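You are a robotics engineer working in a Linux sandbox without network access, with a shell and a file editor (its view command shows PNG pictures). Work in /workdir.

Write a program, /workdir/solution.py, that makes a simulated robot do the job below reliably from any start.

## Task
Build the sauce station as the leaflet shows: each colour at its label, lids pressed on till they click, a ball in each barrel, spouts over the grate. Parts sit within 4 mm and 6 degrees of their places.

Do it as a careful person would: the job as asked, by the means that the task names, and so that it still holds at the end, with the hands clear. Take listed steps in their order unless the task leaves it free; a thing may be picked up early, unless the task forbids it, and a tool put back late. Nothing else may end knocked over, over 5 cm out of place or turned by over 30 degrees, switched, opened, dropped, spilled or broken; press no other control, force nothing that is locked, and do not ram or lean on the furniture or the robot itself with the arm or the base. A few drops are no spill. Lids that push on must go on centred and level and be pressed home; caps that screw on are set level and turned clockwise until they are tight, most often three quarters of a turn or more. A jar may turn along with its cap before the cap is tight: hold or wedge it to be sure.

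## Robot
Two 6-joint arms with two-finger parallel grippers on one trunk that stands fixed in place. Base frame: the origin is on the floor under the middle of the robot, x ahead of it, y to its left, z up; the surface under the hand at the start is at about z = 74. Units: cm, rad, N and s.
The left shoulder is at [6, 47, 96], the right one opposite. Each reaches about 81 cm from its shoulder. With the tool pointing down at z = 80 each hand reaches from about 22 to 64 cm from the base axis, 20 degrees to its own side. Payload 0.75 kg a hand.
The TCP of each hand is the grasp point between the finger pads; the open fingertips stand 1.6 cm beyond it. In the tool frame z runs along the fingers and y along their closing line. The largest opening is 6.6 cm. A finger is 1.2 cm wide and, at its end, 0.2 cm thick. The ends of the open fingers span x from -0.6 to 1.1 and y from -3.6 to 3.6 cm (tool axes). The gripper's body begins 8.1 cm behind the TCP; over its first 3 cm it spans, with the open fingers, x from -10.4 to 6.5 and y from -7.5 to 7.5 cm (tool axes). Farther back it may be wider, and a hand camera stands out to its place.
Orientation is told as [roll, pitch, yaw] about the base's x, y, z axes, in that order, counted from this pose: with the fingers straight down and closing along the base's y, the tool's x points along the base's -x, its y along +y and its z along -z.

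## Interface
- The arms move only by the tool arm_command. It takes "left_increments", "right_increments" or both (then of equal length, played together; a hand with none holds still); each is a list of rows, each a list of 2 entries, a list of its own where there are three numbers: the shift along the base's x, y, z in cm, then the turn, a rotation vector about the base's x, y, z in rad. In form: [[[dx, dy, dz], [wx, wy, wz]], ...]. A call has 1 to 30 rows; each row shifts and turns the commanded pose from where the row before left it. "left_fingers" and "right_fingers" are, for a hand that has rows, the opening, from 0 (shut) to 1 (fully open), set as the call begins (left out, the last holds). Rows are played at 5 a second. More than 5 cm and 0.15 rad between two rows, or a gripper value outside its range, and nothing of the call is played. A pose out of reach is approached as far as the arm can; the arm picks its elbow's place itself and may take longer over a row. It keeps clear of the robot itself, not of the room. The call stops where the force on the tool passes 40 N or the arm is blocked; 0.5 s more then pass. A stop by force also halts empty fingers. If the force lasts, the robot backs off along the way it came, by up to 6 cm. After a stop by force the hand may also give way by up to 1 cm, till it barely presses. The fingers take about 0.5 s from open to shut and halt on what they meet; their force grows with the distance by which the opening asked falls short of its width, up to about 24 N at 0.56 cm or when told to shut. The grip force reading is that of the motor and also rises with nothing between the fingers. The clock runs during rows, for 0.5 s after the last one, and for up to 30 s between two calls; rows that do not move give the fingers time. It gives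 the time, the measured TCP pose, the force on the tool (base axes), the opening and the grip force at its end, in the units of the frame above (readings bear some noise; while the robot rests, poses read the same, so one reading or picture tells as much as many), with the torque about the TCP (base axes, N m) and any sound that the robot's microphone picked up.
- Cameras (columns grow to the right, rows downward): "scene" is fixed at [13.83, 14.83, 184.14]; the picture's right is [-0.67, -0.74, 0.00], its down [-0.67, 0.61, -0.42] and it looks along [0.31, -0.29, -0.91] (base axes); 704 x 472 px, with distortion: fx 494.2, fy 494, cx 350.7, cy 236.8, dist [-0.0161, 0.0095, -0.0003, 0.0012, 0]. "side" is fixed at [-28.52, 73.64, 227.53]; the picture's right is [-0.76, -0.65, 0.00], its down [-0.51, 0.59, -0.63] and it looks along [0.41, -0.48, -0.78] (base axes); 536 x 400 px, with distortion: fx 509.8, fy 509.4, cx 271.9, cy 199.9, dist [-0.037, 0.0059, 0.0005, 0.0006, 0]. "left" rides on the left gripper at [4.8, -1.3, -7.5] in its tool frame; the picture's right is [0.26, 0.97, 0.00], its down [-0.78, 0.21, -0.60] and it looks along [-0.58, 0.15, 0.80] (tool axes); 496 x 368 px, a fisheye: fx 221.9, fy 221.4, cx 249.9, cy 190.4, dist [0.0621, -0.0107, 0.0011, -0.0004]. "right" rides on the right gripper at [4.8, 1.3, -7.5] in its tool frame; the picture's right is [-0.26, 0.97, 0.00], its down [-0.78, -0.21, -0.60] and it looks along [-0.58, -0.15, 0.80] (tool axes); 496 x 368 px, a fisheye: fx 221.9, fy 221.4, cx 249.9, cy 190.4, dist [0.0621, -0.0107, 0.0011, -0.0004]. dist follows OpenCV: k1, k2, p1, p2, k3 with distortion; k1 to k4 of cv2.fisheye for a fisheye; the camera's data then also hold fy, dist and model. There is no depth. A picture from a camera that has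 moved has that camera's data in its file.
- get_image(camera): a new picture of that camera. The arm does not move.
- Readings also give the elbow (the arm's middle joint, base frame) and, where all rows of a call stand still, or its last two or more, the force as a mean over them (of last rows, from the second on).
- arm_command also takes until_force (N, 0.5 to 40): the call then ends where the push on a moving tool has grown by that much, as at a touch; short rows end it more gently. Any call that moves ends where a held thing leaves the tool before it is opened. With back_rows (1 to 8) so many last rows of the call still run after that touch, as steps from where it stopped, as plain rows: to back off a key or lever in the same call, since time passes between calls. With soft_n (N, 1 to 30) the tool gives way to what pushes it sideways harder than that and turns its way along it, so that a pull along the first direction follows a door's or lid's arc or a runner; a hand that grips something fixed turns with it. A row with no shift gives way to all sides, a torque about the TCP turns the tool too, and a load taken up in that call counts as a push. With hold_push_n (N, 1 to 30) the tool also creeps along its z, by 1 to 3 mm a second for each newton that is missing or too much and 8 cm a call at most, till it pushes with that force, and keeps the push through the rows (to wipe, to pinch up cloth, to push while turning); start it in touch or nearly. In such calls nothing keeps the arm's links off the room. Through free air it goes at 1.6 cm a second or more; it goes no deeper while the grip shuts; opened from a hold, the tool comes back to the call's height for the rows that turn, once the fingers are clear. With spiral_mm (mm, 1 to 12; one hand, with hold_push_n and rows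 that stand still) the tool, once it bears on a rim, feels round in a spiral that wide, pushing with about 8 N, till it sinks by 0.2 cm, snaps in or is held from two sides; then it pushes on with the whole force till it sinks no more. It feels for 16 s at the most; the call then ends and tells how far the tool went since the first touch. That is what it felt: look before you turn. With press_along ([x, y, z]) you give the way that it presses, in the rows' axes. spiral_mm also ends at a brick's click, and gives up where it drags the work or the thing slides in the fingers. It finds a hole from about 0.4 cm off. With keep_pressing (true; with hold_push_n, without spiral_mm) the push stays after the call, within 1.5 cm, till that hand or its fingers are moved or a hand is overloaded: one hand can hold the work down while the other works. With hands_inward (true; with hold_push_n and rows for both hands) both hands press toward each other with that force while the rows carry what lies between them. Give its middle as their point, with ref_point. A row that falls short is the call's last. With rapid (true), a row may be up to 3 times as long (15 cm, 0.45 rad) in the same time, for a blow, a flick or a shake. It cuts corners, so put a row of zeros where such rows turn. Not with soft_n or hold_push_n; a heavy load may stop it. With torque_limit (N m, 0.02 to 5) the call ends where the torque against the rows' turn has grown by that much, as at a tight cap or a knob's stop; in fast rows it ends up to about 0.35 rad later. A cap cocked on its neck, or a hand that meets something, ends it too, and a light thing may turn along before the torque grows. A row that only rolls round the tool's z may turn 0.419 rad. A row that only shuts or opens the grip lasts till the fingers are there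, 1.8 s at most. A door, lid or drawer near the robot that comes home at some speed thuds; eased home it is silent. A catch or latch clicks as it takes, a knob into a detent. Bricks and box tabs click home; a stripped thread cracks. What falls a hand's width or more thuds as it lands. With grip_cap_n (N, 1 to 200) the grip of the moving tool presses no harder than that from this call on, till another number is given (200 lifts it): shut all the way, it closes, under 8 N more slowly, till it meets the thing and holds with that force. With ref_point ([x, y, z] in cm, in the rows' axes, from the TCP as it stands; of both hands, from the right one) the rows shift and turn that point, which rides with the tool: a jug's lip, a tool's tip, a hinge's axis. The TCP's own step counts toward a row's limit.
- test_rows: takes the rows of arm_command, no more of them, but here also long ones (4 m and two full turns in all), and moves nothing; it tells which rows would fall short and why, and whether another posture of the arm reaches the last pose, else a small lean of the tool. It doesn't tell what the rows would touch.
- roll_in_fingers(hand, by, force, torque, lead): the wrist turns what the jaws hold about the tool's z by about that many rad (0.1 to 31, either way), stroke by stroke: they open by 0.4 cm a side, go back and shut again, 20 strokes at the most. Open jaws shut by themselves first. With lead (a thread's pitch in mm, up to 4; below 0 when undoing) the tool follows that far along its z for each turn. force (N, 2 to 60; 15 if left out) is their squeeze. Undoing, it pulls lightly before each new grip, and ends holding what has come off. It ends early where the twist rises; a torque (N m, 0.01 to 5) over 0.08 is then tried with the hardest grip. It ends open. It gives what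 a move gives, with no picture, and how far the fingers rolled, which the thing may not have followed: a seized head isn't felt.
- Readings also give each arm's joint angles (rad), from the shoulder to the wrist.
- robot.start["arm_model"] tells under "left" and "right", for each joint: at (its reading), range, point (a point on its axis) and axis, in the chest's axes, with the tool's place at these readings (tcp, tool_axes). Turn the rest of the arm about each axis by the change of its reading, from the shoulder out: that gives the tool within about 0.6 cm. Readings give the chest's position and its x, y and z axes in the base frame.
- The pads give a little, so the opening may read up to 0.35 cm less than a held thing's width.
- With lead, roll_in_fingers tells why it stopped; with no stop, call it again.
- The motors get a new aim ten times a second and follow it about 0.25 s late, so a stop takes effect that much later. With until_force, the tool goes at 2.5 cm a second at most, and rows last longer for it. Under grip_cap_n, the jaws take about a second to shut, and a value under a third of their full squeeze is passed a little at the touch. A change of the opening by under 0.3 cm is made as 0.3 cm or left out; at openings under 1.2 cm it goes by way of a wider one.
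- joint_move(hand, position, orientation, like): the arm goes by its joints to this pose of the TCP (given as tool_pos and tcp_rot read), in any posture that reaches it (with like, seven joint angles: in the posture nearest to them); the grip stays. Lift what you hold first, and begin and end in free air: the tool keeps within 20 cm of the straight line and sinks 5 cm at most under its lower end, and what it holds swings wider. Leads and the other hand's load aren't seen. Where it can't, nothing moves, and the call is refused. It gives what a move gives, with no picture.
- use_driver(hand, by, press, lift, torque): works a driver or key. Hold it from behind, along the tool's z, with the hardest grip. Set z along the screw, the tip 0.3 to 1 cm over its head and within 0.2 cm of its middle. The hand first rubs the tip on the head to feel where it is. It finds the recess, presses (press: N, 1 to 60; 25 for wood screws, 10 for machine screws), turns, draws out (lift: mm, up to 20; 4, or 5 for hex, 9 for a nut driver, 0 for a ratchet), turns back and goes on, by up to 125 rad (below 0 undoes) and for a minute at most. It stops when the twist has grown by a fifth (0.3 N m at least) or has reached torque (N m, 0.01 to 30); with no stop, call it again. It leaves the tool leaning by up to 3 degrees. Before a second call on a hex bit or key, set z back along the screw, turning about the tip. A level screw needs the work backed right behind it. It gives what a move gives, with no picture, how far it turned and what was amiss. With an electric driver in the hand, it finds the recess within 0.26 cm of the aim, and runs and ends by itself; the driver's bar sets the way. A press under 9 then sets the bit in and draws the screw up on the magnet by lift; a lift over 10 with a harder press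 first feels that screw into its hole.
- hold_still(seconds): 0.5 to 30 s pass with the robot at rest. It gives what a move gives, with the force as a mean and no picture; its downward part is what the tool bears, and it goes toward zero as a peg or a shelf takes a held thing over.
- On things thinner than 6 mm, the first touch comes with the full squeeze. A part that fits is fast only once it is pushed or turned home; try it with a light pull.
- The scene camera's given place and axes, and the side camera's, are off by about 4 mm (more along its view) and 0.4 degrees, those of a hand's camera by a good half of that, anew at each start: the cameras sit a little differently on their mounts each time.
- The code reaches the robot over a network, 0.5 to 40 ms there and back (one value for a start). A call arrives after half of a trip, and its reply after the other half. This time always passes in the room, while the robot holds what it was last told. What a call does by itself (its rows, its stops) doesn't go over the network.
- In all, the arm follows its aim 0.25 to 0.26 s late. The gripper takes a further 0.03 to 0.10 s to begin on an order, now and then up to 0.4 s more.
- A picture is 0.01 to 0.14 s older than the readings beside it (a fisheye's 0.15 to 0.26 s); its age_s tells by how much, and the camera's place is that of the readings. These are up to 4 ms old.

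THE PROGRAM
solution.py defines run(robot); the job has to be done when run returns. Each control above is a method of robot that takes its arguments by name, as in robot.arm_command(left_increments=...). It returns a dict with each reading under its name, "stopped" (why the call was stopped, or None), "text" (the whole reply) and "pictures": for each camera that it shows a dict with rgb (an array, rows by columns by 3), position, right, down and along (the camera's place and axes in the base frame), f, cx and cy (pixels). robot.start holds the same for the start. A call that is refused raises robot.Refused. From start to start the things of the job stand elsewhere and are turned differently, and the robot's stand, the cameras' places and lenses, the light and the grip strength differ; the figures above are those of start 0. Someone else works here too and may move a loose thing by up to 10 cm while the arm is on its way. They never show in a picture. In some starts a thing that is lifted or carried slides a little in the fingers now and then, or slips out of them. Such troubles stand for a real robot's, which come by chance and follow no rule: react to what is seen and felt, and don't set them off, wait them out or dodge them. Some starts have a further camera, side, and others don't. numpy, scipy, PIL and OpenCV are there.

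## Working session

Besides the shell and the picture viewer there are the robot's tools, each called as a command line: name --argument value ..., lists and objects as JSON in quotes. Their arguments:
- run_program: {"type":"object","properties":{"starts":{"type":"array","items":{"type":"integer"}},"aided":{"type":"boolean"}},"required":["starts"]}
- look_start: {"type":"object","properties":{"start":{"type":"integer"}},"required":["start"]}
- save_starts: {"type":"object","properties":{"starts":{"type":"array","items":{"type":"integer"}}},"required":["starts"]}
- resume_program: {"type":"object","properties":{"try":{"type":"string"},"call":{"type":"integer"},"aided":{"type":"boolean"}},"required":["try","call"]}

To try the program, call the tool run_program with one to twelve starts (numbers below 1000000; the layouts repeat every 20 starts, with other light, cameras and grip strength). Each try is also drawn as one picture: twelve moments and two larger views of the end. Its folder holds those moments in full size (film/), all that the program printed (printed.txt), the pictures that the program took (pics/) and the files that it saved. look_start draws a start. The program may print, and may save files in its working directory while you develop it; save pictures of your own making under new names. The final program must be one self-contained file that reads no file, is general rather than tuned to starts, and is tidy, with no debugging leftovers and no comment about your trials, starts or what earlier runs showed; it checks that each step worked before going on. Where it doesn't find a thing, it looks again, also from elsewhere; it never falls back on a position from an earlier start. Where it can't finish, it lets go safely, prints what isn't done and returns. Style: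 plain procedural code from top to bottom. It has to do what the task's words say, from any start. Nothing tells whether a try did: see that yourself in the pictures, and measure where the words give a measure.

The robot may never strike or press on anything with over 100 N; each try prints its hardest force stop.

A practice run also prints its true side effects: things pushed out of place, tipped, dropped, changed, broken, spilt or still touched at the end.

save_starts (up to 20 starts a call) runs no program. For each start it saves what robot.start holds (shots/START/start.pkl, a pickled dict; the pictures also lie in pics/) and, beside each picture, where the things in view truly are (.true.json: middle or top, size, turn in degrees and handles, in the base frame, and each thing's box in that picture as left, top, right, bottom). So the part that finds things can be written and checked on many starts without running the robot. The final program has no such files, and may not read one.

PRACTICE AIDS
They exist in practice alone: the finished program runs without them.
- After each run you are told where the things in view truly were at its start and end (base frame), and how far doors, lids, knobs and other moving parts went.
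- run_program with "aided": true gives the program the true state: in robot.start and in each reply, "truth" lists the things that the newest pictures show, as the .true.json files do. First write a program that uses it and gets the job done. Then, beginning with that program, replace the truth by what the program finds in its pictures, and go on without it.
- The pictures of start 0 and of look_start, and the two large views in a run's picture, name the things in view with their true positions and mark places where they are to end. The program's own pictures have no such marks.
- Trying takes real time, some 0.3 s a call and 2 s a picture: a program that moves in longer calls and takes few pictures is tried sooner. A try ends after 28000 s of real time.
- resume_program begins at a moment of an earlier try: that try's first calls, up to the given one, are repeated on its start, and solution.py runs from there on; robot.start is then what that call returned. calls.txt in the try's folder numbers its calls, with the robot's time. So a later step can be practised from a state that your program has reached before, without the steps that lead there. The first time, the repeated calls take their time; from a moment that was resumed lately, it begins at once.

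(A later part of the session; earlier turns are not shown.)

```bash
cd /workdir; ls; wc -l src/*.py; cat src/i_job.py
```

```text
build.py
dev
pics
py
runs
shots
solution.py
src
start0
tmp
  144 src/a_geometry.py
  142 src/b_shapes.py
  114 src/c_state.py
  300 src/d_vision.py
  151 src/e_motion.py
  291 src/f_search.py
  184 src/g_plan.py
  174 src/h_slide.py
  421 src/i_job.py
 1921 total


# ---------------------------------------------------------------- building

STEPS = (("grate", "right"), ("jar", "left"), ("lid", "left"), ("barrel", "right"),
         ("ball", "left"), ("spring", "right"), ("plunger", "right"))
# What a part goes into, the height of that thing's mouth, and how far the part's foot sinks below it.
SEATS = {"grate": ("station", APRON_TOP, APRON_TOP - RECESS_FLOOR), "jar": ("station", BLOCK_TOP, BLOCK_TOP - HOLE_FLOOR),
         "lid": ("jar", JAR_TOP, LID_RIM), "barrel": ("lid", LID_TOP, FLANGE_LOW), "ball": ("barrel", BARREL_TOP, -0.15),
         "spring": ("barrel", BARREL_TOP, BARREL_TOP - FLANGE_HIGH),
         "plunger": ("barrel", BARREL_TOP, BARREL_TOP - FLANGE_HIGH - SPRING_TOP + HEAD_LOW)}
GRATE_ROLL, PRESS_WIDTH, PRESS_TIP = 0.28, 3.9, np.array([0.75, 0, FINGERTIP])
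BUILT, TAKEN_FROM = {}, {}


def seat(kind, hole):
    """The thing that a part goes into, and the middle of its mouth in that thing's frame."""
    base, height, _ = SEATS[kind]
    if base != "station":
        return BUILT[base, hole], np.array([0, 0, height])
    return base, np.array([(hole - 1) * HOLE_PITCH, HOLE_Y if kind == "jar" else (RECESS_FRONT + RECESS_BACK) / 2, height])


def over_seat(kind, hole, gap, turn=0.0):
    """A part's pose with its foot so far above the mouth; the grate is rolled away from the block."""
    base, mouth = seat(kind, hole)
    frame = flat_pose(*(apply(where(base), mouth) + (0, 0, gap)), yaw_of(where("station")))
    if kind == "grate":
        frame = frame @ pose((0, -GRATE_Y, 0.2), spin(0, GRATE_ROLL)) @ pose((0, GRATE_Y, 0))
    return frame @ flat_pose(0, 0, 0, turn)


def hover_gap(kind):
    return 4.2 if kind == "plunger" else 2.0


def offset(name, hole, gap):
    """How far a part's foot is from where it should be at this height over the mouth."""
    return where(name)[:3, 3] - over_seat(NODES[name]["kind"], hole, gap)[:3, 3]


def tool_for(name, frame):
    return frame @ inverse(NODES[name]["pose"])


def holds(hand, name):
    """Whether the fingers stand as they do round this part; on a ball's seat ring they stand a little wider."""
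    kind = NODES[name]["kind"]
    return -0.6 < ARMS[hand]["width"] - GRIPS[kind][2] < (-0.05 if kind == "ball" else 0.4)


def set_loose(name, frame):
    put(name, "table", inverse(where("table")) @ frame, STANDING[NODES[name]["kind"]])


def let_fall(name):
    """Notes that a part is loose again, probably under where it last was."""
    frame = where(name)
    set_loose(name, flat_pose(*frame[:2, 3], ground(frame[None, :3, 3])[0], yaw_of(frame)))


def seek(robot, hand, name):
    """Looks for a loose part from several sides, and over the whole table where that fails."""
    least_match = LEAST_MATCH[NODES[name]["kind"]]
    for eye, down, distance, aside in ((hand, 1.1, 24, 0), (hand, 0.8, 28, 0.7), (OTHER[hand], 0.8, 28, 0), (hand, 0.9, 24, -0.7)) * 2:
        place = apply(where(name), middle_of(NODES[name]["kind"]))
        view = show(robot, eye, place[None], down, distance, bearing(eye, place) + aside)
        if view:
            review(view)
            if NODES[name]["sure"] or search(view, name, place, 16, least_match + 0.1):
                return
        if eye != hand:
            search(overview(robot), name, where("station")[:3, 3], 45, least_match)
            NODES[name]["sure"] = False
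    raise Mishap(f"the {NODES[name]['kind']} cannot be found")


def choose_grip(usual, name, hole):
    """The hand for a part, and that hand's pose in the part's frame."""
    kind = NODES[name]["kind"]
    for hand in (usual, OTHER[usual]):
        hold, cost = plan_grip(hand, name, over_seat(kind, hole, -SEATS[kind][2]), SEATS[kind][2] + hover_gap(kind))
        note("plan", name, hand, cost, np.degrees(np.pi - lean_of(hold)))  #dev
        if np.isfinite(cost):
            return hand, hold
    NODES[name]["sure"] = False
    raise Mishap(f"the {kind} is out of reach")


def reach_for(robot, hand, name, hold):
    """Brings the open fingers over a part and checks it there; gives the tool's pose for the grip."""
    kind, planned = NODES[name]["kind"], where(name)
    above = apply(planned, SHAPES[kind]["edges"][:, :3])[:, 2].max() - apply(planned @ hold, (0, 0, GRIPS[kind][1]))[2] + 2.2
    ready = raised(hand, posture(hand, planned @ hold), above + 3)
    if clearances(hand, [ready, raised(hand, ready, 6)])[OTHER[hand]].min() < 3:
        travel(robot, OTHER[hand], home(OTHER[hand]))
    travel(robot, hand, ready, FULL_WIDTH)
    sync(robot, hand)
    for last in (False, True):
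        view = look(robot, hand)
        review(view)
        if kind == "grate" and not last and search(view, name, where(name)[:3, 3], 4, LEAST_MATCH[kind]):
            observe(view)
        note("before", name, match(view, name))  #dev
        NODES[name]["sure"], frame = shows(view, name), where(name)
        if kind not in ("grate", "plunger"):
            frame = frame @ flat_pose(0, 0, 0, -yaw_of(inverse(planned) @ frame))
        expect(NODES[name]["sure"] and np.linalg.norm((frame - planned)[:3, 3]) < 2 and np.linalg.norm(turn_between(planned, frame)) < 0.2,
               f"the {kind} is not where it was")
        if not last:
            glide(robot, hand, shifted(frame @ hold, (0, 0, above)), width=opening(kind, 1.2))
    settle(robot, hand, shifted(frame @ hold, (0, 0, above)), (0, 0, 0), 0.2, 0.6)
    return frame @ hold


def close_on(robot, hand, name, goal):
    """Lowers the fingers round a part and shuts them; higher up again where they meet a ball's seat ring."""
    kind = NODES[name]["kind"]
    glide(robot, hand, goal, 0.9, opening(kind, 0.8))
    note("down", (where(hand) - goal)[:3, 3])  #dev
    expect(np.linalg.norm((where(hand) - goal)[:3, 3]) < 1.1, f"the fingers do not get round the {kind}")
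    for lift in (0, 0.15, 0.3):
        settle(robot, hand, shifted(goal, (0, 0, lift)), (0, 0, 0), 0.12, 0.09 if kind == "ball" else 0.22)
        note("at grip", (inverse(goal) @ where(hand))[:3, 3])  #dev
        expect(np.linalg.norm((where(hand) - goal)[:3, 3]) < 0.55, f"the fingers do not get round the {kind}")
        play(robot, hand, [], 0, rest=6)
        note("grip", kind, ARMS[hand]["width"])  #dev
        if holds(hand, name) or kind != "ball" or ARMS[hand]["width"] < BALL_R:
            break
        play(robot, hand, [], opening(kind, 0.6), rest=4)
    NODES[name]["sure"] = False
    expect(holds(hand, name), f"the fingers missed the {kind}")


def fetch(robot, usual, name, hole, colour):
    """Takes a part from where it is and lifts it clear."""
    kind = NODES[name]["kind"]
    hand, hold = choose_grip(usual, name, hole)
    goal = reach_for(robot, hand, name, hold)
    expect(colour is None or by_colour(kind)[colour] == name, f"the {kind} has another colour")
    close_on(robot, hand, name, goal)
    TAKEN_FROM[name], held = where(name), inverse(where(hand)) @ where(name)
    put(name, hand, shifted(held, (0, -apply(held, (0, 0, GRIPS[kind][0]))[1], 0)), spread(0.15, 0.12, 0, 0))
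    swing(name, 1.5)
    rise(robot, hand, max(6, way_out(name)))
    unsettle("jar tray" if kind in ("jar", "lid", "ball") else "pump tray", 0.2)
    view = look(robot, hand)
    note("lifted", name, match(view, name), ARMS[hand]["width"])  #dev
    expect(holds(hand, name), f"the {kind} slipped out")


def way_out(name):
    """How far a held part has to rise to be clear of any seat that it may be in."""
    kind = NODES[name]["kind"]
    feet = np.array([over_seat(kind, hole, 0)[:3, 3] for hole in range(3) if SEATS[kind][0] == "station" or (SEATS[kind][0], hole) in BUILT])
    near = feet[np.linalg.norm((feet - where(name)[:3, 3])[:, :2], axis=1) < 3]
    return near[0, 2] + hover_gap(kind) - where(name)[2, 3] if len(near) else 0


def let_go(robot, hand, name):
    play(robot, hand, [], opening(NODES[name]["kind"], 0.4), rest=4)
    set_loose(name, where(name))


def put_back(robot, hand, name):
    """Sets a held part down where it was taken from."""
    goal = tool_for(name, TAKEN_FROM[name])
    travel(robot, hand, raised(hand, posture(hand, goal), 6))
    look(robot, hand)
    settle(robot, hand, shifted(tool_for(name, TAKEN_FROM[name]), (0, 0, 4)), NODES[name]["pose"][:3, 3], 0.08, 0.5)
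    glide(robot, hand, tool_for(name, TAKEN_FROM[name]), 0.5, free=False)
    let_go(robot, hand, name)
    rise(robot, hand, 6)


def line_up(robot, hand, name, hole, turn):
    """Brings a held part to just over its seat, under the eyes of both hands."""
    kind = NODES[name]["kind"]
    loosen(name, spread(0.08, 0.08, 0, 0))
    swing(name, 2)
    for attempt in range(7):
        views = [look(robot, camera) for camera in HANDS]
        miss, lean = offset(name, hole, 0.5), turn_between(where(name), over_seat(kind, hole, 0, turn))
        note("align", miss, np.degrees(lean), [match(view, name) for view in views], [match(view, "station") for view in views])  #dev
        expect(holds(hand, name), f"the {kind} slipped out")
        expect(any(shows(view, "station") for view in views), "the station is not where it was")
        if kind != "ball" and not any(shows(view, name) for view in views):
            unsettle(name, 2)
        elif attempt and np.hypot(*miss[:2]) < 0.07 + 0.02 * attempt and abs(miss[2]) < 0.45 and np.hypot(*lean[:2]) < 0.04:
            return
        else:
            if np.hypot(*miss[:2]) > 0.5 and miss[2] > 0.5:
                glide(robot, hand, tool_for(name, over_seat(kind, hole, 0.5 + miss[2], turn)), 0.8)
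            settle(robot, hand, tool_for(name, over_seat(kind, hole, 0.5, turn)), NODES[name]["pose"][:3, 3], 0.06)
    raise Mishap(f"the {kind} cannot be lined up")


def lower(robot, hand, name, hole, turn):
    """Lowers a part into its seat in stages, and checks at each that it has not caught."""
    kind = NODES[name]["kind"]
    sink = SEATS[kind][2]
    for depth, step in [(1.2, 0.4), (sink, 0.8)] if sink > 2 else [(sink, 0.3)]:
        beyond = 0.25 if depth == sink and kind != "ball" else 0
        glide(robot, hand, tool_for(name, over_seat(kind, hole, -depth - beyond, turn)), step, free=False)
        loosen(name, spread(0.03, 0.2, 0, 0))
        swing(name, 1.5)
        view = look(robot, OTHER[hand])
        miss = offset(name, hole, -depth)
        note("lowered", depth, miss, np.degrees(lean_of(where(name))), match(view, name))  #dev
        expect(holds(hand, name), f"the {kind} slipped out")
        expect(miss[2] < (0.45 if depth == sink else 0.8) and np.hypot(*miss[:2]) < 0.45, f"the {kind} does not go in")


def inspect(robot, name):
    """Whether a part is seen in or at its seat; looks from other sides and more widely before it says no."""
    top = apply(where(name), [(0, 0, SHAPES[NODES[name]["kind"]]["edges"][:, 2].max())])
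    for aside in (None, 0.6, -0.6, 0):
        for eye in HANDS:
            view = look(robot, eye) if aside is None else show(robot, eye, top, 0.8, 20, bearing(eye, top[0]) + aside)
            if view and NODES[name]["kind"] == "plunger" and turn_to_fit(view, name):
                observe(view)
            note("inspect", name, eye, view and match(view, name))  #dev
            NODES[name]["sure"] |= bool(view and shows(view, name))
        if NODES[name]["sure"]:
            return True
        if aside:
            unsettle(name, 1.5)
    return False


def sits_right(name, hole):
    """Whether a part is believed to be in its seat, level and turned the right way."""
    kind, frame = NODES[name]["kind"], where(name)
    miss, yaw = offset(name, hole, -SEATS[kind][2]), wrap(yaw_of(frame) - yaw_of(where("station")))
    note("placed", name, miss, np.degrees(lean_of(frame)), np.degrees(yaw))  #dev
    return (np.hypot(*miss[:2]) < 0.4 and abs(miss[2]) < (0.45 if kind == "lid" else 0.35)
            and lean_of(frame) < (0.035 if kind == "grate" else 0.09) and (kind != "plunger" or abs(yaw) < 0.065))


def unseat(name):
    """Notes that a part has to be taken up again from where it is."""
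    set_loose(name, where(name))
    NODES[name]["sure"] = True


def turn_ball(hand, name, hole):
    """A ball has no axis, so the hand may hold it over its seat at any tilt."""
    grips = [grip_on("ball", tilt, azimuth) for tilt in TILTS for azimuth in AROUND]
    costs = posture_costs(hand, [over_seat("ball", hole, 0.15) @ grip for grip in grips], opening("ball", 0.4), (0, 1.5, 3))
    turn = grips[(costs + 2 * np.repeat(TILTS, len(AROUND)) ** 2).argmin()][:3, :3].T
    put(name, hand, pose(apply(NODES[name]["pose"], (0, 0, BALL_R)) - BALL_R * turn[:, 2], turn), spread(0.05, 0.05, 0, 0))


def place(robot, hand, name, hole):
    """Carries a held part to its seat, lines it up, lowers it, lets go and checks it."""
    kind = NODES[name]["kind"]
    sink, top = SEATS[kind][2], hover_gap(kind)
    if kind == "ball":
        turn_ball(hand, name, hole)
    turns = [0.0] if kind == "plunger" else [0.0, np.pi] if kind == "grate" else AROUND
    costs = posture_costs(hand, [tool_for(name, over_seat(kind, hole, -sink, turn)) for turn in turns], opening(kind, 0.4), (0, 2.5, sink + top))
    note("place", name, hole, costs.min())  #dev
    expect(np.isfinite(costs.min()), f"the {kind}'s seat is out of reach")
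    turn = turns[costs.argmin()]
    postures = [posture(hand, tool_for(name, over_seat(kind, hole, gap, turn))) for gap in (0.5, top, -sink)]
    sights = apply(over_seat(kind, hole, 0.5), np.r_[ring(GRIPS[kind][2] / 2, 0, 10)[:, :3], ring(0.8, 1.5, 6)[:, :3]])
    show(robot, OTHER[hand], sights, 0.55, 17, None, postures + [raised(hand, postures[2], 6)])
    travel(robot, hand, posture(hand, tool_for(name, over_seat(kind, hole, top, turn))))
    line_up(robot, hand, name, hole, turn)
    HEARD.clear()
    lower(robot, hand, name, hole, turn)
    let_go(robot, hand, name)
    base, mouth = seat(kind, hole)
    put(name, base, flat_pose(*(mouth - (0, 0, sink)), yaw_of(inverse(where(base)) @ where(name))),
        spread(0.12, 0.15, 1, 4 * (kind in YAW_STEPS)))
    unsettle("station", 0.1)
    rise(robot, hand, 4)
    rise(robot, hand, 2, FULL_WIDTH)
    if not (ball_dropped_in(robot, name) if kind == "ball" else inspect(robot, name)):
        let_fall(name)
        raise Mishap(f"the {kind} is not in its seat")
    if kind != "ball" and not sits_right(name, hole):
        unseat(name)
        raise Mishap(f"the {kind} does not sit right")
    BUILT[kind, hole] = name


def ball_dropped_in(robot, name):
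    """Whether a ball was heard to land and is not seen lying anywhere near its barrel."""
    NODES[name]["lost"] = True
    barrel, views = NODES[name]["parent"], [look(robot, eye) for eye in HANDS]
    note("ball in", " ".join(HEARD), [match(view, barrel) for view in views])  #dev
    return "thud" in HEARD and any(shows(view, barrel) for view in views)


def press_lid(robot, hand, name):
    """Presses on a lid with both fingertips, harder and harder, until it clicks."""
    arm, top = ARMS[hand], apply(where(name), (0, 0, LID_TOP))
    turns = [tool_turn(bearing(hand, top) + aside, tilt) for aside in (0, -0.3, 0.3) for tilt in TILTS[2:]]
    costs = posture_costs(hand, [pose(top + (0, 0, 0.3) - turn @ PRESS_TIP, turn) for turn in turns], PRESS_WIDTH, (0, 2.5, 4))
    costs += [2 * (np.pi - lean_of(turn)) ** 2 for turn in turns]
    expect(np.isfinite(costs.min()), "the lid is out of reach")
    turn = turns[costs.argmin()]
    travel(robot, hand, posture(hand, pose(top + (0, 0, 2.5) - turn @ PRESS_TIP, turn)), PRESS_WIDTH)
    expect(any([shows(look(robot, camera), name) for camera in HANDS]), "the lid is not where it was")
    top = apply(where(name), (0, 0, LID_TOP))
    settle(robot, hand, pose(top + (0, 0, 0.5) - turn @ PRESS_TIP, turn), PRESS_TIP, 0.12)
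    touch = posture(hand, pose(top - turn @ PRESS_TIP, turn))
    torque = joint_torques(hand, touch, top, (0, 0, -1))
    rest = touch - expected_lag(hand, touch, np.sign(torque))
    for force in (3, 9, 15, 21, 27):
        play(robot, hand, np.linspace(arm["aim"], rest + force * torque / STIFFNESS, 5)[1:])
        slide = apply(where(hand), PRESS_TIP) - top
        note("press", force, slide, arm["force"], " ".join(HEARD))  #dev
        if "snap" in HEARD and force > 12 or np.linalg.norm(slide) > 1.0:
            break
    play(robot, hand, np.linspace(arm["aim"], rest, 6)[1:])
    unsettle("station", 0.2)
    rise(robot, hand, 4)
    expect("snap" in HEARD, "the lid does not click")


def recover(robot):
    """Takes the hands clear after a mishap, and notes what they have lost."""
    for hand in HANDS:
        for name in carried(hand):
            if not holds(hand, name):
                let_fall(name)
        if not carried(hand) and ARMS[hand]["width"] < FULL_WIDTH - 0.3:
            play(robot, hand, [], min(ARMS[hand]["width"] + 1.0, FULL_WIDTH), rest=3)
        rise(robot, hand, max([3] + [way_out(name) for name in carried(hand)]))
    for name in FURNITURE:
        unsettle(name, 0.3)


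def in_hand():
    return carried("left") + carried("right")


def part_for(hand, kind, hole, colour):
    """The part for a seat: the one that is in it or in a hand, else the one of this colour or the handiest."""
    if (kind, hole) in BUILT or in_hand():
        return BUILT.get((kind, hole)) or in_hand()[0]
    if colour:
        return by_colour(kind)[colour]
    loose = [name for name in things() if NODES[name]["kind"] == kind and is_loose(name)]
    return min(loose, key=lambda name: 20 * (not NODES[name]["sure"]) - 40 * (way_out(name) > 0 and np.hypot(*offset(name, hole, 0)[:2]) < 3)
               + min(plan_grip(hand, name, over_seat(kind, hole, 0), 3)[1], 30))


def assemble(robot, usual, kind, hole, colour):
    """Puts one part into its seat; after a mishap it goes on from what it then sees, and after three with a new grip."""
    trouble, failures_in_hand = None, 0
    for _ in range(12):
        try:
            if trouble:
                recover(robot)
                failures_in_hand = failures_in_hand + 1 if in_hand() else 0
                if "station" in str(trouble):
                    find_station(robot, OTHER[usual])
                if failures_in_hand >= 3:
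                    put_back(robot, NODES[in_hand()[0]]["parent"], in_hand()[0])
            name = part_for(usual, kind, hole, colour)
            if is_loose(name):
                if not NODES[name]["sure"]:
                    seek(robot, usual, name)
                fetch(robot, usual, name, hole, colour)
            if (kind, hole) not in BUILT:
                place(robot, NODES[name]["parent"], name, hole)
            if kind == "lid":
                press_lid(robot, usual, name)
            return
        except Mishap as mishap:
            note("MISHAP", name, mishap)  #dev
            print("mishap", _Proxy.calls, name, str(mishap)[:90].replace("stopped in ", "").split(";")[0])  #dev
            trouble = mishap
    raise trouble


def survey(robot):
    """Finds the trays, the station and the parts."""
    for hand in HANDS:
        sync(robot, hand)
        follow(robot, hand, swing_path(ARMS[hand]["joints"], home(hand)), FULL_WIDTH)
    view = prepare(robot.get_image(camera="scene")["pictures"]["scene"], "scene")
    expect(find_furniture(view), "the trays and the station cannot be found")
    observe(view)
    lay_out_kit()
    for hand, tray, middle in (("left", "jar tray", (0, 10, 3)), ("right", "pump tray", (3, 3, 5))):
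        target = apply(where(tray), [middle])
        for down, aside in ((1.1, 0), (0.8, 0.5 if hand == "left" else -0.5)):
            review(show(robot, hand, target, down, 32, bearing(hand, target[0]) + aside))
        travel(robot, hand, home(hand))


def read_labels(robot):
    """The colour that each hole's label asks for."""
    for hand, aside in product(("right", "left"), (0, 0.5, -0.5)):
        if all(f"label {hole}" in HUES for hole in range(3)):
            break
        show(robot, hand, apply(where("station"), [(x, BLOCK_FRONT - 0.2, 5) for x in (-9, 0, 9)]), 0.6, 26,
             yaw_of(where("station")) + np.pi / 2 + aside)
    return {int(label[-1]): colour for colour, label in by_colour("label").items()}


def run(robot):
    begin(robot.start)
    BUILT.clear()
    try:
        survey(robot)
        bring_station_near(robot)
        labels = read_labels(robot)
        note(labels)  #dev
        for kind, hand in STEPS:
            holes = sorted(range(3), key=lambda hole: -np.linalg.norm(over_seat("jar", hole, 0)[:3, 3] - SHOULDER[hand]))
            for hole in [1] if kind == "grate" else holes:
                assemble(robot, hand, kind, hole, labels[hole] if kind in ("jar", "lid", "plunger") else None)
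    except Mishap as mishap:
        print("Not done:", mishap)
    for hand in HANDS:
        travel(robot, hand, home(hand), FULL_WIDTH)
```

```bash
cd /workdir; cat src/a_geometry.py src/b_shapes.py src/c_state.py
```

```text
"""Builds the sauce station: grate, jars, lids, barrels, balls, springs and plungers.

One Kalman filter holds the arms' errors, the cameras' places and the poses of all things; it is
fed by fitting the things' edges in the pictures. Lengths are in cm, angles in rad unless said.
"""
from contextlib import suppress
from itertools import permutations, product

import cv2
import numpy as np
from scipy.spatial.distance import cdist
from scipy.spatial.transform import Rotation

HANDS = ("left", "right")
OTHER = {"left": "right", "right": "left"}
TABLE_Z = 74.0
RANDOM = np.random.default_rng(0)


# ---------------------------------------------------------------- poses

def spin(axis, angle):
    c, s = np.cos(angle), np.sin(angle)
    i, j = (axis + 1) % 3, (axis + 2) % 3
    turn = np.eye(3)
    turn[i, i], turn[i, j], turn[j, i], turn[j, j] = c, -s, s, c
    return turn


def pose(place=(0, 0, 0), turn=np.eye(3)):
    out = np.eye(4)
    out[:3, :3], out[:3, 3] = turn, place
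    return out


def flat_pose(x, y, z=0.0, yaw=0.0):
    return pose((x, y, z), spin(2, yaw))


def inverse(frame):
    return pose(-frame[:3, :3].T @ frame[:3, 3], frame[:3, :3].T)


def apply(frame, points):
    return np.asarray(points, float) @ frame[:3, :3].T + frame[:3, 3]


def shifted(frame, shift):
    return pose(frame[:3, 3] + shift, frame[:3, :3])


def nudges(steps):
    """Poses for rows of [shift, rotation vector]."""
    out = np.tile(np.eye(4), (len(steps), 1, 1))
    out[:, :3, :3], out[:, :3, 3] = Rotation.from_rotvec(steps[:, 3:]).as_matrix(), steps[:, :3]
    return out


def turn_between(start, end):
    return Rotation.from_matrix(end[:3, :3] @ start[:3, :3].T).as_rotvec()


def unit(vectors):
    return vectors / (np.linalg.norm(vectors, axis=-1, keepdims=True) + 1e-12)


def wrap(angle):
    return (angle + np.pi) % (2 * np.pi) - np.pi


def yaw_of(frame):
    return np.arctan2(frame[1, 0], frame[0, 0])


def lean_of(frame):
    return np.arccos(np.clip(frame[2, 2], -1, 1))


# ---------------------------------------------------------------- the arms' kinematics and bodies

SHOULDER = {"left": np.array([6.0, 47.0, 96.0]), "right": np.array([6.0, -47.0, 96.0])}
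JOINT_SIGNS = {"left": np.array([-1, 1, 1, -1, 1, -1]), "right": np.ones(6)}
JOINT_AXES = (2, 1, 1, 2, 1, 2)
UPPER_ARM, FOREARM, TOOL_LENGTH = np.array([6.0, 0.0, 30.0]), 30.0, 19.97
LINKS = np.array([(0, 0, 0), UPPER_ARM, (0, 0, FOREARM), (0, 0, 0), (0, 0, 0), (0, 0, TOOL_LENGTH)])
ELBOW_STRAIGHT = np.arctan2(UPPER_ARM[0], UPPER_ARM[2])
JOINT_LOW = np.array([-2.0, -1.5, ELBOW_STRAIGHT + 0.3, -2.8, 0.2, -2.8])
JOINT_HIGH = np.array([2.0, 1.17, 2.9, 2.8, 2.1, 2.8])
TOOL_DOWN = np.diag([-1.0, 1.0, -1.0])
FULL_WIDTH, FINGERTIP = 6.6, 1.6


def forward(hand, joints):
    """The tool's pose, and a point on each joint's axis and that axis."""
    place, turn, points, axes = SHOULDER[hand], np.eye(3), [], []
    for angle, axis, link in zip(joints, JOINT_AXES, LINKS):
        points.append(place)
        axes.append(turn[:, axis])
        turn = turn @ spin(axis, angle)
        place = place + turn @ link
    return pose(place, turn), np.array(points), np.array(axes)


def backward(hand, tool):
    """Joint angles for a tool pose, elbow up and wrist bent down; None out of reach."""
    wrist = tool[:3, 3] - TOOL_LENGTH * tool[:3, 2] - SHOULDER[hand]
    upper = np.linalg.norm(UPPER_ARM)
    cosine = (wrist @ wrist - upper ** 2 - FOREARM ** 2) / (2 * upper * FOREARM)
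    if abs(cosine) > 1:
        return None
    bend, waist = np.arccos(cosine), np.arctan2(wrist[1], wrist[0])
    shoulder = (np.arctan2(np.hypot(*wrist[:2]), wrist[2]) - ELBOW_STRAIGHT
                - np.arctan2(FOREARM * np.sin(bend), upper + FOREARM * cosine))
    elbow = bend + ELBOW_STRAIGHT
    rest = (spin(2, waist) @ spin(1, shoulder + elbow)).T @ tool[:3, :3]
    return np.array([waist, shoulder, elbow, np.arctan2(rest[1, 2], rest[0, 2]),
                     lean_of(rest), np.arctan2(rest[2, 1], -rest[2, 0])])


def tool_turn(azimuth, tilt, roll=0.0):
    """The fingers point down, tilted towards the azimuth; the hand's camera is then underneath."""
    return spin(2, azimuth) @ spin(0, roll) @ spin(1, -tilt) @ TOOL_DOWN


def bearing(hand, point):
    return np.arctan2(point[1] - SHOULDER[hand][1], point[0] - SHOULDER[hand][0])


def hand_balls(hand, width):
    """The gripper as rows of [x, y, z, radius] in the tool frame."""
    balls = [(middle + x * half, side * (width / 2 + y), z, size) for side in (-1, 1) for x in (-1, 0, 1)
             for z, middle, half, y, size in ((1.4, 0.33, 0.33, 0.17, 0.2), (0.95, 0.3, 0.4, 0.28, 0.28), (0.35, 0.25, 0.45, 0.45, 0.4),
                                              (-0.45, 0.2, 0.55, 0.7, 0.55), (-1.5, 0.1, 0.7, 0.95, 0.75), (-2.8, 0, 1.0, 1.4, 1.1),
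                                              (-4.3, 0, 1.2, 1.9, 1.5), (-6.2, 0, 1.2, 2.0, 1.6))]
    balls += [(x, y, -8.6, 1.5) for x in (-1.3, 1.3) for y in np.linspace(-6.4, 6.4, 7)]
    balls += [(5.4, -1.3 if hand == "left" else 1.3, -8.2, 1.4), (3.8, 0, -10, 1.3), (0, 0, -12, 4), (0, 0, -16, 4)]
    balls += [(x, y, -11.5, 2.6) for x in (-5.5, -9) for y in (-1.3, 1.3)]
    return np.array(balls)


def arm_balls(hand, joints):
    _, points, _ = forward(hand, joints)
    middles = np.r_[np.linspace(points[1], points[2], 7), np.linspace(points[2], points[3], 9)]
    return np.c_[middles, np.full(len(middles), 3.8)]


# ---------------------------------------------------------------- the kit's shapes

# Each part has its origin at its foot and z along its axis; the station's front is its -y.
BLOCK_X, BLOCK_FRONT, BLOCK_BACK, BLOCK_FOOT, BLOCK_TOP = 13.52, -1.1, 7.64, 0.23, 6.56
HOLE_PITCH, HOLE_Y, HOLE_R, HOLE_MOUTH, HOLE_FLOOR = 8.6, 3.13, 2.87, 2.92, 1.2
APRON_X, APRON_FRONT, APRON_TOP = 13.47, -7.6, 1.56
RECESS_X, RECESS_FRONT, RECESS_BACK, RECESS_FLOOR = 12.2, -7.19, -1.81, 1.33
LABEL_X, LABEL_LOW, LABEL_HIGH = 3.47, 3.51, 6.02
JAR_R, JAR_BORE, JAR_TOP = 2.75, 2.44, 9.9
LID_R, LID_HOLE, LID_PLUG, LID_RIM, LID_TOP = 2.86, 1.25, 2.35, 0.6, 1.56
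TUBE_R, NECK_R, FLANGE_R, FLANGE_LOW, FLANGE_HIGH, BARREL_TOP = 1.19, 1.2, 1.8, 9.81, 10.19, 11.98
BORE_R, BORE_MOUTH, BORE_CHAMFER = 0.86, 0.94, 0.12
BALL_R, TUBE_TIP_R, ROD_TIP_R = 0.75, 1.08, 0.68
COIL_R, WIRE_R, COIL_LOW, COIL_HIGH, SPRING_TOP = 1.53, 0.12, 0.26, 4.1, 4.42
ROD_R, HEAD_R, HEAD_LOW, HEAD_TOP, CROWN_R, CROWN_LOW = 0.77, 1.79, 7.6, 9.57, 1.51, 9.17
SPOUT_R, SPOUT_Z, SPOUT_BEND, BEND_Z, SPOUT_END, SPOUT_END_Z = 0.43, 8.56, 6.6, 8.2, 7.63, 6.75
GRATE_X, GRATE_Y, GRATE_TOP, PLATE_X, PLATE_Y = 12.06, 2.47, 1.66, 11.68, 2.15
TRAY_FLOOR, RIM_TOP, TRAY_TOP = 0.4, 0.95, 1.09
JAR_TRAY_X, JAR_TRAY_NEAR, JAR_TRAY_FAR, SEAT_PITCH = 13.32, -4.89, 24.04, 7.0
PUMP_TRAY_LEFT, PUMP_TRAY_RIGHT, PUMP_TRAY_NEAR, PUMP_TRAY_FAR = -9.38, 17.25, -11.88, 17.88
SOCKET_PITCH, SOCKET_TOP, BARREL_SOCKET_R, ROD_SOCKET_R, ROD_SOCKET_Y = 6.6, 3.85, 1.67, 1.26, 13.82
TIP_BACK, TIP_FRONT, TIP_THICK, PAD_BACK, PAD_GAP, EDGE_FRONT, EDGE_THICK = -0.13, 0.83, 0.23, -1.26, 0.32, 1.46, 1.57


def curve(points, radius=0.0):
    """One edge; with a radius, the two outlines of a tube round it."""
    points = np.asarray(points, float)
    rows = np.c_[(points[1:] + points[:-1]) / 2, np.diff(points, axis=0), np.full(len(points) - 1, radius)]
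    return np.r_[rows, rows * [1, 1, 1, -1, -1, -1, 1]] if radius else rows


def line(start, end, count, radius=0.0):
    return curve(np.linspace(start, end, count + 1), radius)


def ring(r, z, count, x=0.0, y=0.0, radius=0.0):
    angles, r = np.linspace(0, 2 * np.pi, count + 1), r / np.cos(np.pi / count)
    return curve(np.c_[x + r * np.cos(angles), y + r * np.sin(angles), np.full(count + 1, z)], radius)


def wall(r, low, high, count, x=0.0, y=0.0):
    return line((x, y, low), (x, y, high), count, r)


def rectangle(left, right, near, far, z, corner, counts):
    return ([line((left + corner, y, z), (right - corner, y, z), counts[0]) for y in (near, far)]
            + [line((x, near + corner, z), (x, far - corner, z), counts[1]) for x in (left, right)])


def shape(edges, boxes=(), cylinders=(), mouths=()):
    """Edges to look for; solids as (low, high) and (x, y, r, low, high); their openings as (x, y, r, z)."""
    return {"edges": np.vstack(edges), "group": np.repeat(np.arange(len(edges)), [len(edge) for edge in edges]),
            "boxes": np.array(boxes, float), "cylinders": np.array(cylinders, float), "mouths": mouths}


def station_shape():
    holes = (-HOLE_PITCH, 0, HOLE_PITCH)
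    edges = rectangle(-BLOCK_X, BLOCK_X, BLOCK_FRONT, BLOCK_BACK, BLOCK_TOP, 0.5, (36, 14))
    edges += [ring(r, z, 44, x, HOLE_Y) for x in holes for r, z in ((HOLE_MOUTH, BLOCK_TOP), (HOLE_R, HOLE_FLOOR))]
    edges += rectangle(-RECESS_X, RECESS_X, RECESS_FRONT, RECESS_BACK, APRON_TOP, 0.2, (24, 8))
    edges += [line((-APRON_X, APRON_FRONT, z), (APRON_X, APRON_FRONT, z), 24) for z in (BLOCK_FOOT, APRON_TOP)]
    edges += [line((-BLOCK_X, BLOCK_BACK, BLOCK_FOOT), (BLOCK_X, BLOCK_BACK, BLOCK_FOOT), 24)]
    for side in (-1, 1):
        edges += [line((side * APRON_X, APRON_FRONT, APRON_TOP), (side * APRON_X, BLOCK_FRONT, APRON_TOP), 10),
                  line((side * BLOCK_X, APRON_FRONT, BLOCK_FOOT), (side * BLOCK_X, BLOCK_BACK, BLOCK_FOOT), 16)]
    for x in holes:
        edges += [line((x - LABEL_X, BLOCK_FRONT, z), (x + LABEL_X, BLOCK_FRONT, z), 8) for z in (LABEL_LOW, LABEL_HIGH)]
        edges += [line((end, BLOCK_FRONT, LABEL_LOW), (end, BLOCK_FRONT, LABEL_HIGH), 4) for end in (x - LABEL_X, x + LABEL_X)]
    return shape(edges, [((-BLOCK_X, BLOCK_FRONT, 0), (BLOCK_X, BLOCK_BACK, BLOCK_TOP)),
                         ((-APRON_X, APRON_FRONT, 0), (APRON_X, BLOCK_FRONT, APRON_TOP))],
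                 mouths=[(x, HOLE_Y, HOLE_MOUTH, BLOCK_TOP) for x in holes])


def jar_tray_shape():
    rims = [((x - 0.2, JAR_TRAY_NEAR, 0), (x + 0.2, JAR_TRAY_FAR, RIM_TOP)) for x in (0.3 - JAR_TRAY_X, JAR_TRAY_X - 0.3)]
    rims += [((-JAR_TRAY_X, y - 0.2, 0), (JAR_TRAY_X, y + 0.2, RIM_TOP)) for y in (JAR_TRAY_NEAR + 0.3, JAR_TRAY_FAR - 0.3)]
    return shape(rectangle(-JAR_TRAY_X, JAR_TRAY_X, JAR_TRAY_NEAR, JAR_TRAY_FAR, TRAY_TOP, 1.2, (30, 30)), rims)


def pump_tray_shape():
    sockets = [(x, y, r, 0, SOCKET_TOP) for x in (-SOCKET_PITCH, 0, SOCKET_PITCH)
               for y, r in ((0, BARREL_SOCKET_R), (ROD_SOCKET_Y, ROD_SOCKET_R))]
    edges = rectangle(PUMP_TRAY_LEFT, PUMP_TRAY_RIGHT, PUMP_TRAY_NEAR, PUMP_TRAY_FAR, TRAY_TOP, 1.2, (30, 30))
    for x, y, r, _, top in sockets:
        edges += [ring(r, top, 18, x, y), ring(r, TRAY_FLOOR, 18, x, y), wall(r, TRAY_FLOOR + 0.2, top - 0.2, 5, x, y)]
    return shape(edges, cylinders=sockets)


def spring_shape():
    turns = np.linspace(0, 7, 155)
    heights = np.interp(turns, (0, 1, 6, 7), (WIRE_R, COIL_LOW, COIL_HIGH, SPRING_TOP - WIRE_R))
    wire = np.c_[COIL_R * np.cos(2 * np.pi * turns), COIL_R * np.sin(2 * np.pi * turns), heights]
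    return shape([curve(wire[first:first + 23], WIRE_R) for first in range(0, 154, 22)],
                 cylinders=[(0, 0, COIL_R + WIRE_R, 0, SPRING_TOP)], mouths=[(0, 0, COIL_R - WIRE_R, SPRING_TOP)])


def fingers_shape():
    """The outline of the fully open fingers as their own camera sees it."""
    edges = []
    for side in (-1, 1):
        back, front, pad, edge = ((x, side * (FULL_WIDTH / 2 + y), z) for x, y, z in (
            (TIP_BACK, 0, FINGERTIP), (TIP_FRONT, 0, FINGERTIP), (PAD_BACK, PAD_GAP, -1.5), (EDGE_FRONT, EDGE_THICK, -1.5)))
        edges += [line(back, front, 6), line(back, pad, 14), line(np.add(front, (0, side * TIP_THICK, 0)), edge, 14)]
    return shape(edges)


def make_shapes():
    return {
        "station": station_shape(),
        "jar tray": jar_tray_shape(),
        "pump tray": pump_tray_shape(),
        "fingers": fingers_shape(),
        "grate": shape(rectangle(-GRATE_X, GRATE_X, -GRATE_Y, GRATE_Y, GRATE_TOP, 0.3, (30, 10))
                       + rectangle(-GRATE_X, GRATE_X, -GRATE_Y, GRATE_Y, 0, 0.3, (30, 10))
                       + rectangle(-PLATE_X, PLATE_X, -PLATE_Y, PLATE_Y, GRATE_TOP, 0.1, (30, 10)),
                       [((-GRATE_X, -GRATE_Y, 0), (GRATE_X, GRATE_Y, GRATE_TOP))]),
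        "jar": shape([ring(JAR_R, JAR_TOP, 40), ring(JAR_BORE, JAR_TOP, 30), ring(JAR_R, 0, 40), wall(JAR_R, 0.2, JAR_TOP - 0.2, 22)],
                     cylinders=[(0, 0, JAR_R, 0, JAR_TOP)]),
        "lid": shape([ring(LID_R, LID_TOP, 44), ring(LID_HOLE, LID_TOP, 26), ring(LID_R, LID_RIM, 44), ring(LID_PLUG, 0, 30)],
                     cylinders=[(0, 0, LID_R, LID_RIM, LID_TOP), (0, 0, LID_PLUG, 0, LID_RIM)], mouths=[(0, 0, LID_HOLE, LID_TOP)]),
        "barrel": shape([ring(NECK_R, BARREL_TOP, 22), ring(BORE_MOUTH, BARREL_TOP, 20),
                         ring(BORE_R, BARREL_TOP - BORE_CHAMFER, 20), ring(FLANGE_R, FLANGE_HIGH, 28),
                         ring(FLANGE_R, FLANGE_LOW, 28), ring(TUBE_TIP_R, 0, 20), wall(TUBE_R, 0.4, FLANGE_LOW, 24),
                         wall(NECK_R, FLANGE_HIGH + 0.1, BARREL_TOP - 0.1, 5)],
                        cylinders=[(0, 0, TUBE_TIP_R, 0, 0.3), (0, 0, TUBE_R, 0.3, FLANGE_LOW), (0, 0, FLANGE_R, FLANGE_LOW, FLANGE_HIGH),
                                   (0, 0, NECK_R, FLANGE_HIGH, BARREL_TOP)], mouths=[(0, 0, BORE_MOUTH, BARREL_TOP)]),
        "ball": shape([ring(BALL_R, 0, 20) + [0, 0, BALL_R, 0, 0, 0, 0]], cylinders=[(0, 0, 0.8 * BALL_R, 0.2 * BALL_R, 1.8 * BALL_R)]),
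        "spring": spring_shape(),
        "plunger": shape([ring(CROWN_R, HEAD_TOP, 28), ring(HEAD_R, CROWN_LOW, 28), ring(HEAD_R, HEAD_LOW, 28), ring(ROD_TIP_R, 0, 16),
                          wall(HEAD_R, HEAD_LOW + 0.1, CROWN_LOW - 0.1, 4), wall(ROD_R, 0.5, HEAD_LOW, 20),
                          line((0, -HEAD_R - 0.1, SPOUT_Z), (0, -SPOUT_BEND, BEND_Z), 14, SPOUT_R),
                          line((0, -SPOUT_BEND, BEND_Z), (0, -SPOUT_END, SPOUT_END_Z), 5, SPOUT_R)],
                         [((-0.3, -SPOUT_BEND, SPOUT_Z - 0.3), (0.3, 0, BEND_Z + 0.3)),
                          ((-0.2, -SPOUT_END, SPOUT_END_Z), (0.2, 0.3 - SPOUT_END, SPOUT_END_Z + 0.4))],
                         [(0, 0, ROD_TIP_R, 0, 0.4), (0, 0, ROD_R, 0.4, HEAD_LOW), (0, 0, HEAD_R, HEAD_LOW, CROWN_LOW),
                          (0, 0, CROWN_R, CROWN_LOW, HEAD_TOP)]),
    }


SHAPES = make_shapes()


# ---------------------------------------------------------------- what is known, and how well

NODES = {}
FILTER = {"cov": np.zeros((0, 0))}
ARMS = {}
HUES = {}
HEARD = []
JOINT_ERROR = np.radians([0.5, 0.6, 0.8, 1.5, 2.0, 4.0])
HAND_SLACK = np.array([0.08, 0.08, 0.08, 0.005, 0.005, 0.005])


def spread(across, along, lean, yaw):
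    """Standard deviations of a pose in its own axes; the angles are given in degrees."""
    return np.array([across, across, along, *np.radians([lean, lean, yaw])])


def put(name, parent, local, sigma, kind=None):
    """Sets a node's pose in its parent's frame and forgets what was known of it."""
    if name not in NODES:
        size = len(FILTER["cov"])
        NODES[name] = {"at": slice(size, size + 6), "kind": kind}
        FILTER["cov"] = np.pad(FILTER["cov"], (0, 6))
    node = NODES[name]
    node.update(parent=parent, pose=local, lost=False, sure=False)
    FILTER["cov"][node["at"], :] = FILTER["cov"][:, node["at"]] = 0
    loosen(name, sigma)


def loosen(name, sigma):
    at = NODES[name]["at"]
    FILTER["cov"][at, at] += np.diag(np.square(sigma))


def locate(name):
    """A node's pose in the base frame, and the matrix from the filter's errors to its twist."""
    node = NODES[name]
    if node["parent"]:
        frame, twist = locate(node["parent"])
    else:
        frame, twist = np.eye(4), np.zeros((6, len(FILTER["cov"])))
    if name in HANDS:
        frame, points, axes = forward(name, ARMS[name]["joints"] + NODES[name + " joints"]["pose"])
        twist[:, NODES[name + " joints"]["at"]] = np.c_[np.cross(points, axes), axes].T
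    frame = frame @ node["pose"]
    turn = frame[:3, :3]
    twist[:, node["at"]] = np.block([[turn, np.cross(frame[:3, 3], turn.T).T], [np.zeros((3, 3)), turn]])
    return frame, twist


def where(name):
    return locate(name)[0]


def rides_on(name, carrier):
    return name is not None and (name == carrier or rides_on(NODES[name]["parent"], carrier))


def correct(step):
    for node in NODES.values():
        part = step[node["at"]]
        if node["pose"].ndim == 1:
            node["pose"] = node["pose"] + part
        elif part.any():
            node["pose"] = node["pose"] @ nudges(part[None])[0]


def snapshot():
    return {name: dict(node) for name, node in NODES.items()}, FILTER["cov"].copy()


def restore(state):
    for name, node in state[0].items():
        NODES[name].update(node)
    FILTER["cov"] = state[1].copy()


def renew_slack(hand, distance):
    """What the joints' offsets leave unexplained changes as the hand moves."""
    keep, node = np.exp(-(distance + 0.3) / 20), NODES[hand]
    error = np.r_[node["pose"][:3, 3], turn_between(np.eye(4), node["pose"])]
    node["pose"] = nudges(keep * error[None])[0]
    FILTER["cov"][node["at"], :] *= keep
    FILTER["cov"][:, node["at"]] *= keep
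    loosen(hand, np.sqrt(1 - keep ** 2) * HAND_SLACK)


def camera_pose(picture):
    axes = np.array([picture["right"], picture["down"], picture["along"]], float).T
    return pose(picture["position"], Rotation.from_matrix(axes).as_matrix())


def take_readings(reply):
    HEARD.extend((reply.get("heard") or "").replace(",", " ").split())
    for hand in HANDS:
        ARMS[hand].update(joints=np.array(reply[hand + "_joint angles"])[[0, 1, 3, 4, 5, 6]] * JOINT_SIGNS[hand],
                          width=reply[hand + "_gripper_width"], force=np.array(reply[hand + "_force"]))


def begin(start):
    NODES.clear()
    HUES.clear()
    FILTER["cov"] = np.zeros((0, 0))
    for hand in HANDS:
        ARMS[hand] = {"lag": LAG_GUESS.copy(), "lag cov": np.array([np.diag(row ** 2) for row in LAG_DOUBT])}
    take_readings(start)
    put("table", None, flat_pose(0, 0, TABLE_Z), spread(0, 0.2, 0, 0))
    put("scene camera", None, camera_pose(start["pictures"]["scene"]), spread(0.55, 1.0, 0.5, 0.5))
    for hand in HANDS:
        read = pose(start[hand + "_tool_pos"], Rotation.from_euler("xyz", start[hand + "_tcp_rot"]).as_matrix() @ TOOL_DOWN)
        put(hand + " joints", None, np.zeros(6), JOINT_ERROR)
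        put(hand, None, np.eye(4), HAND_SLACK, "fingers")
        put(hand + " camera", hand, inverse(read) @ camera_pose(start["pictures"][hand]), spread(0.25, 0.3, 0.3, 0.3))
```

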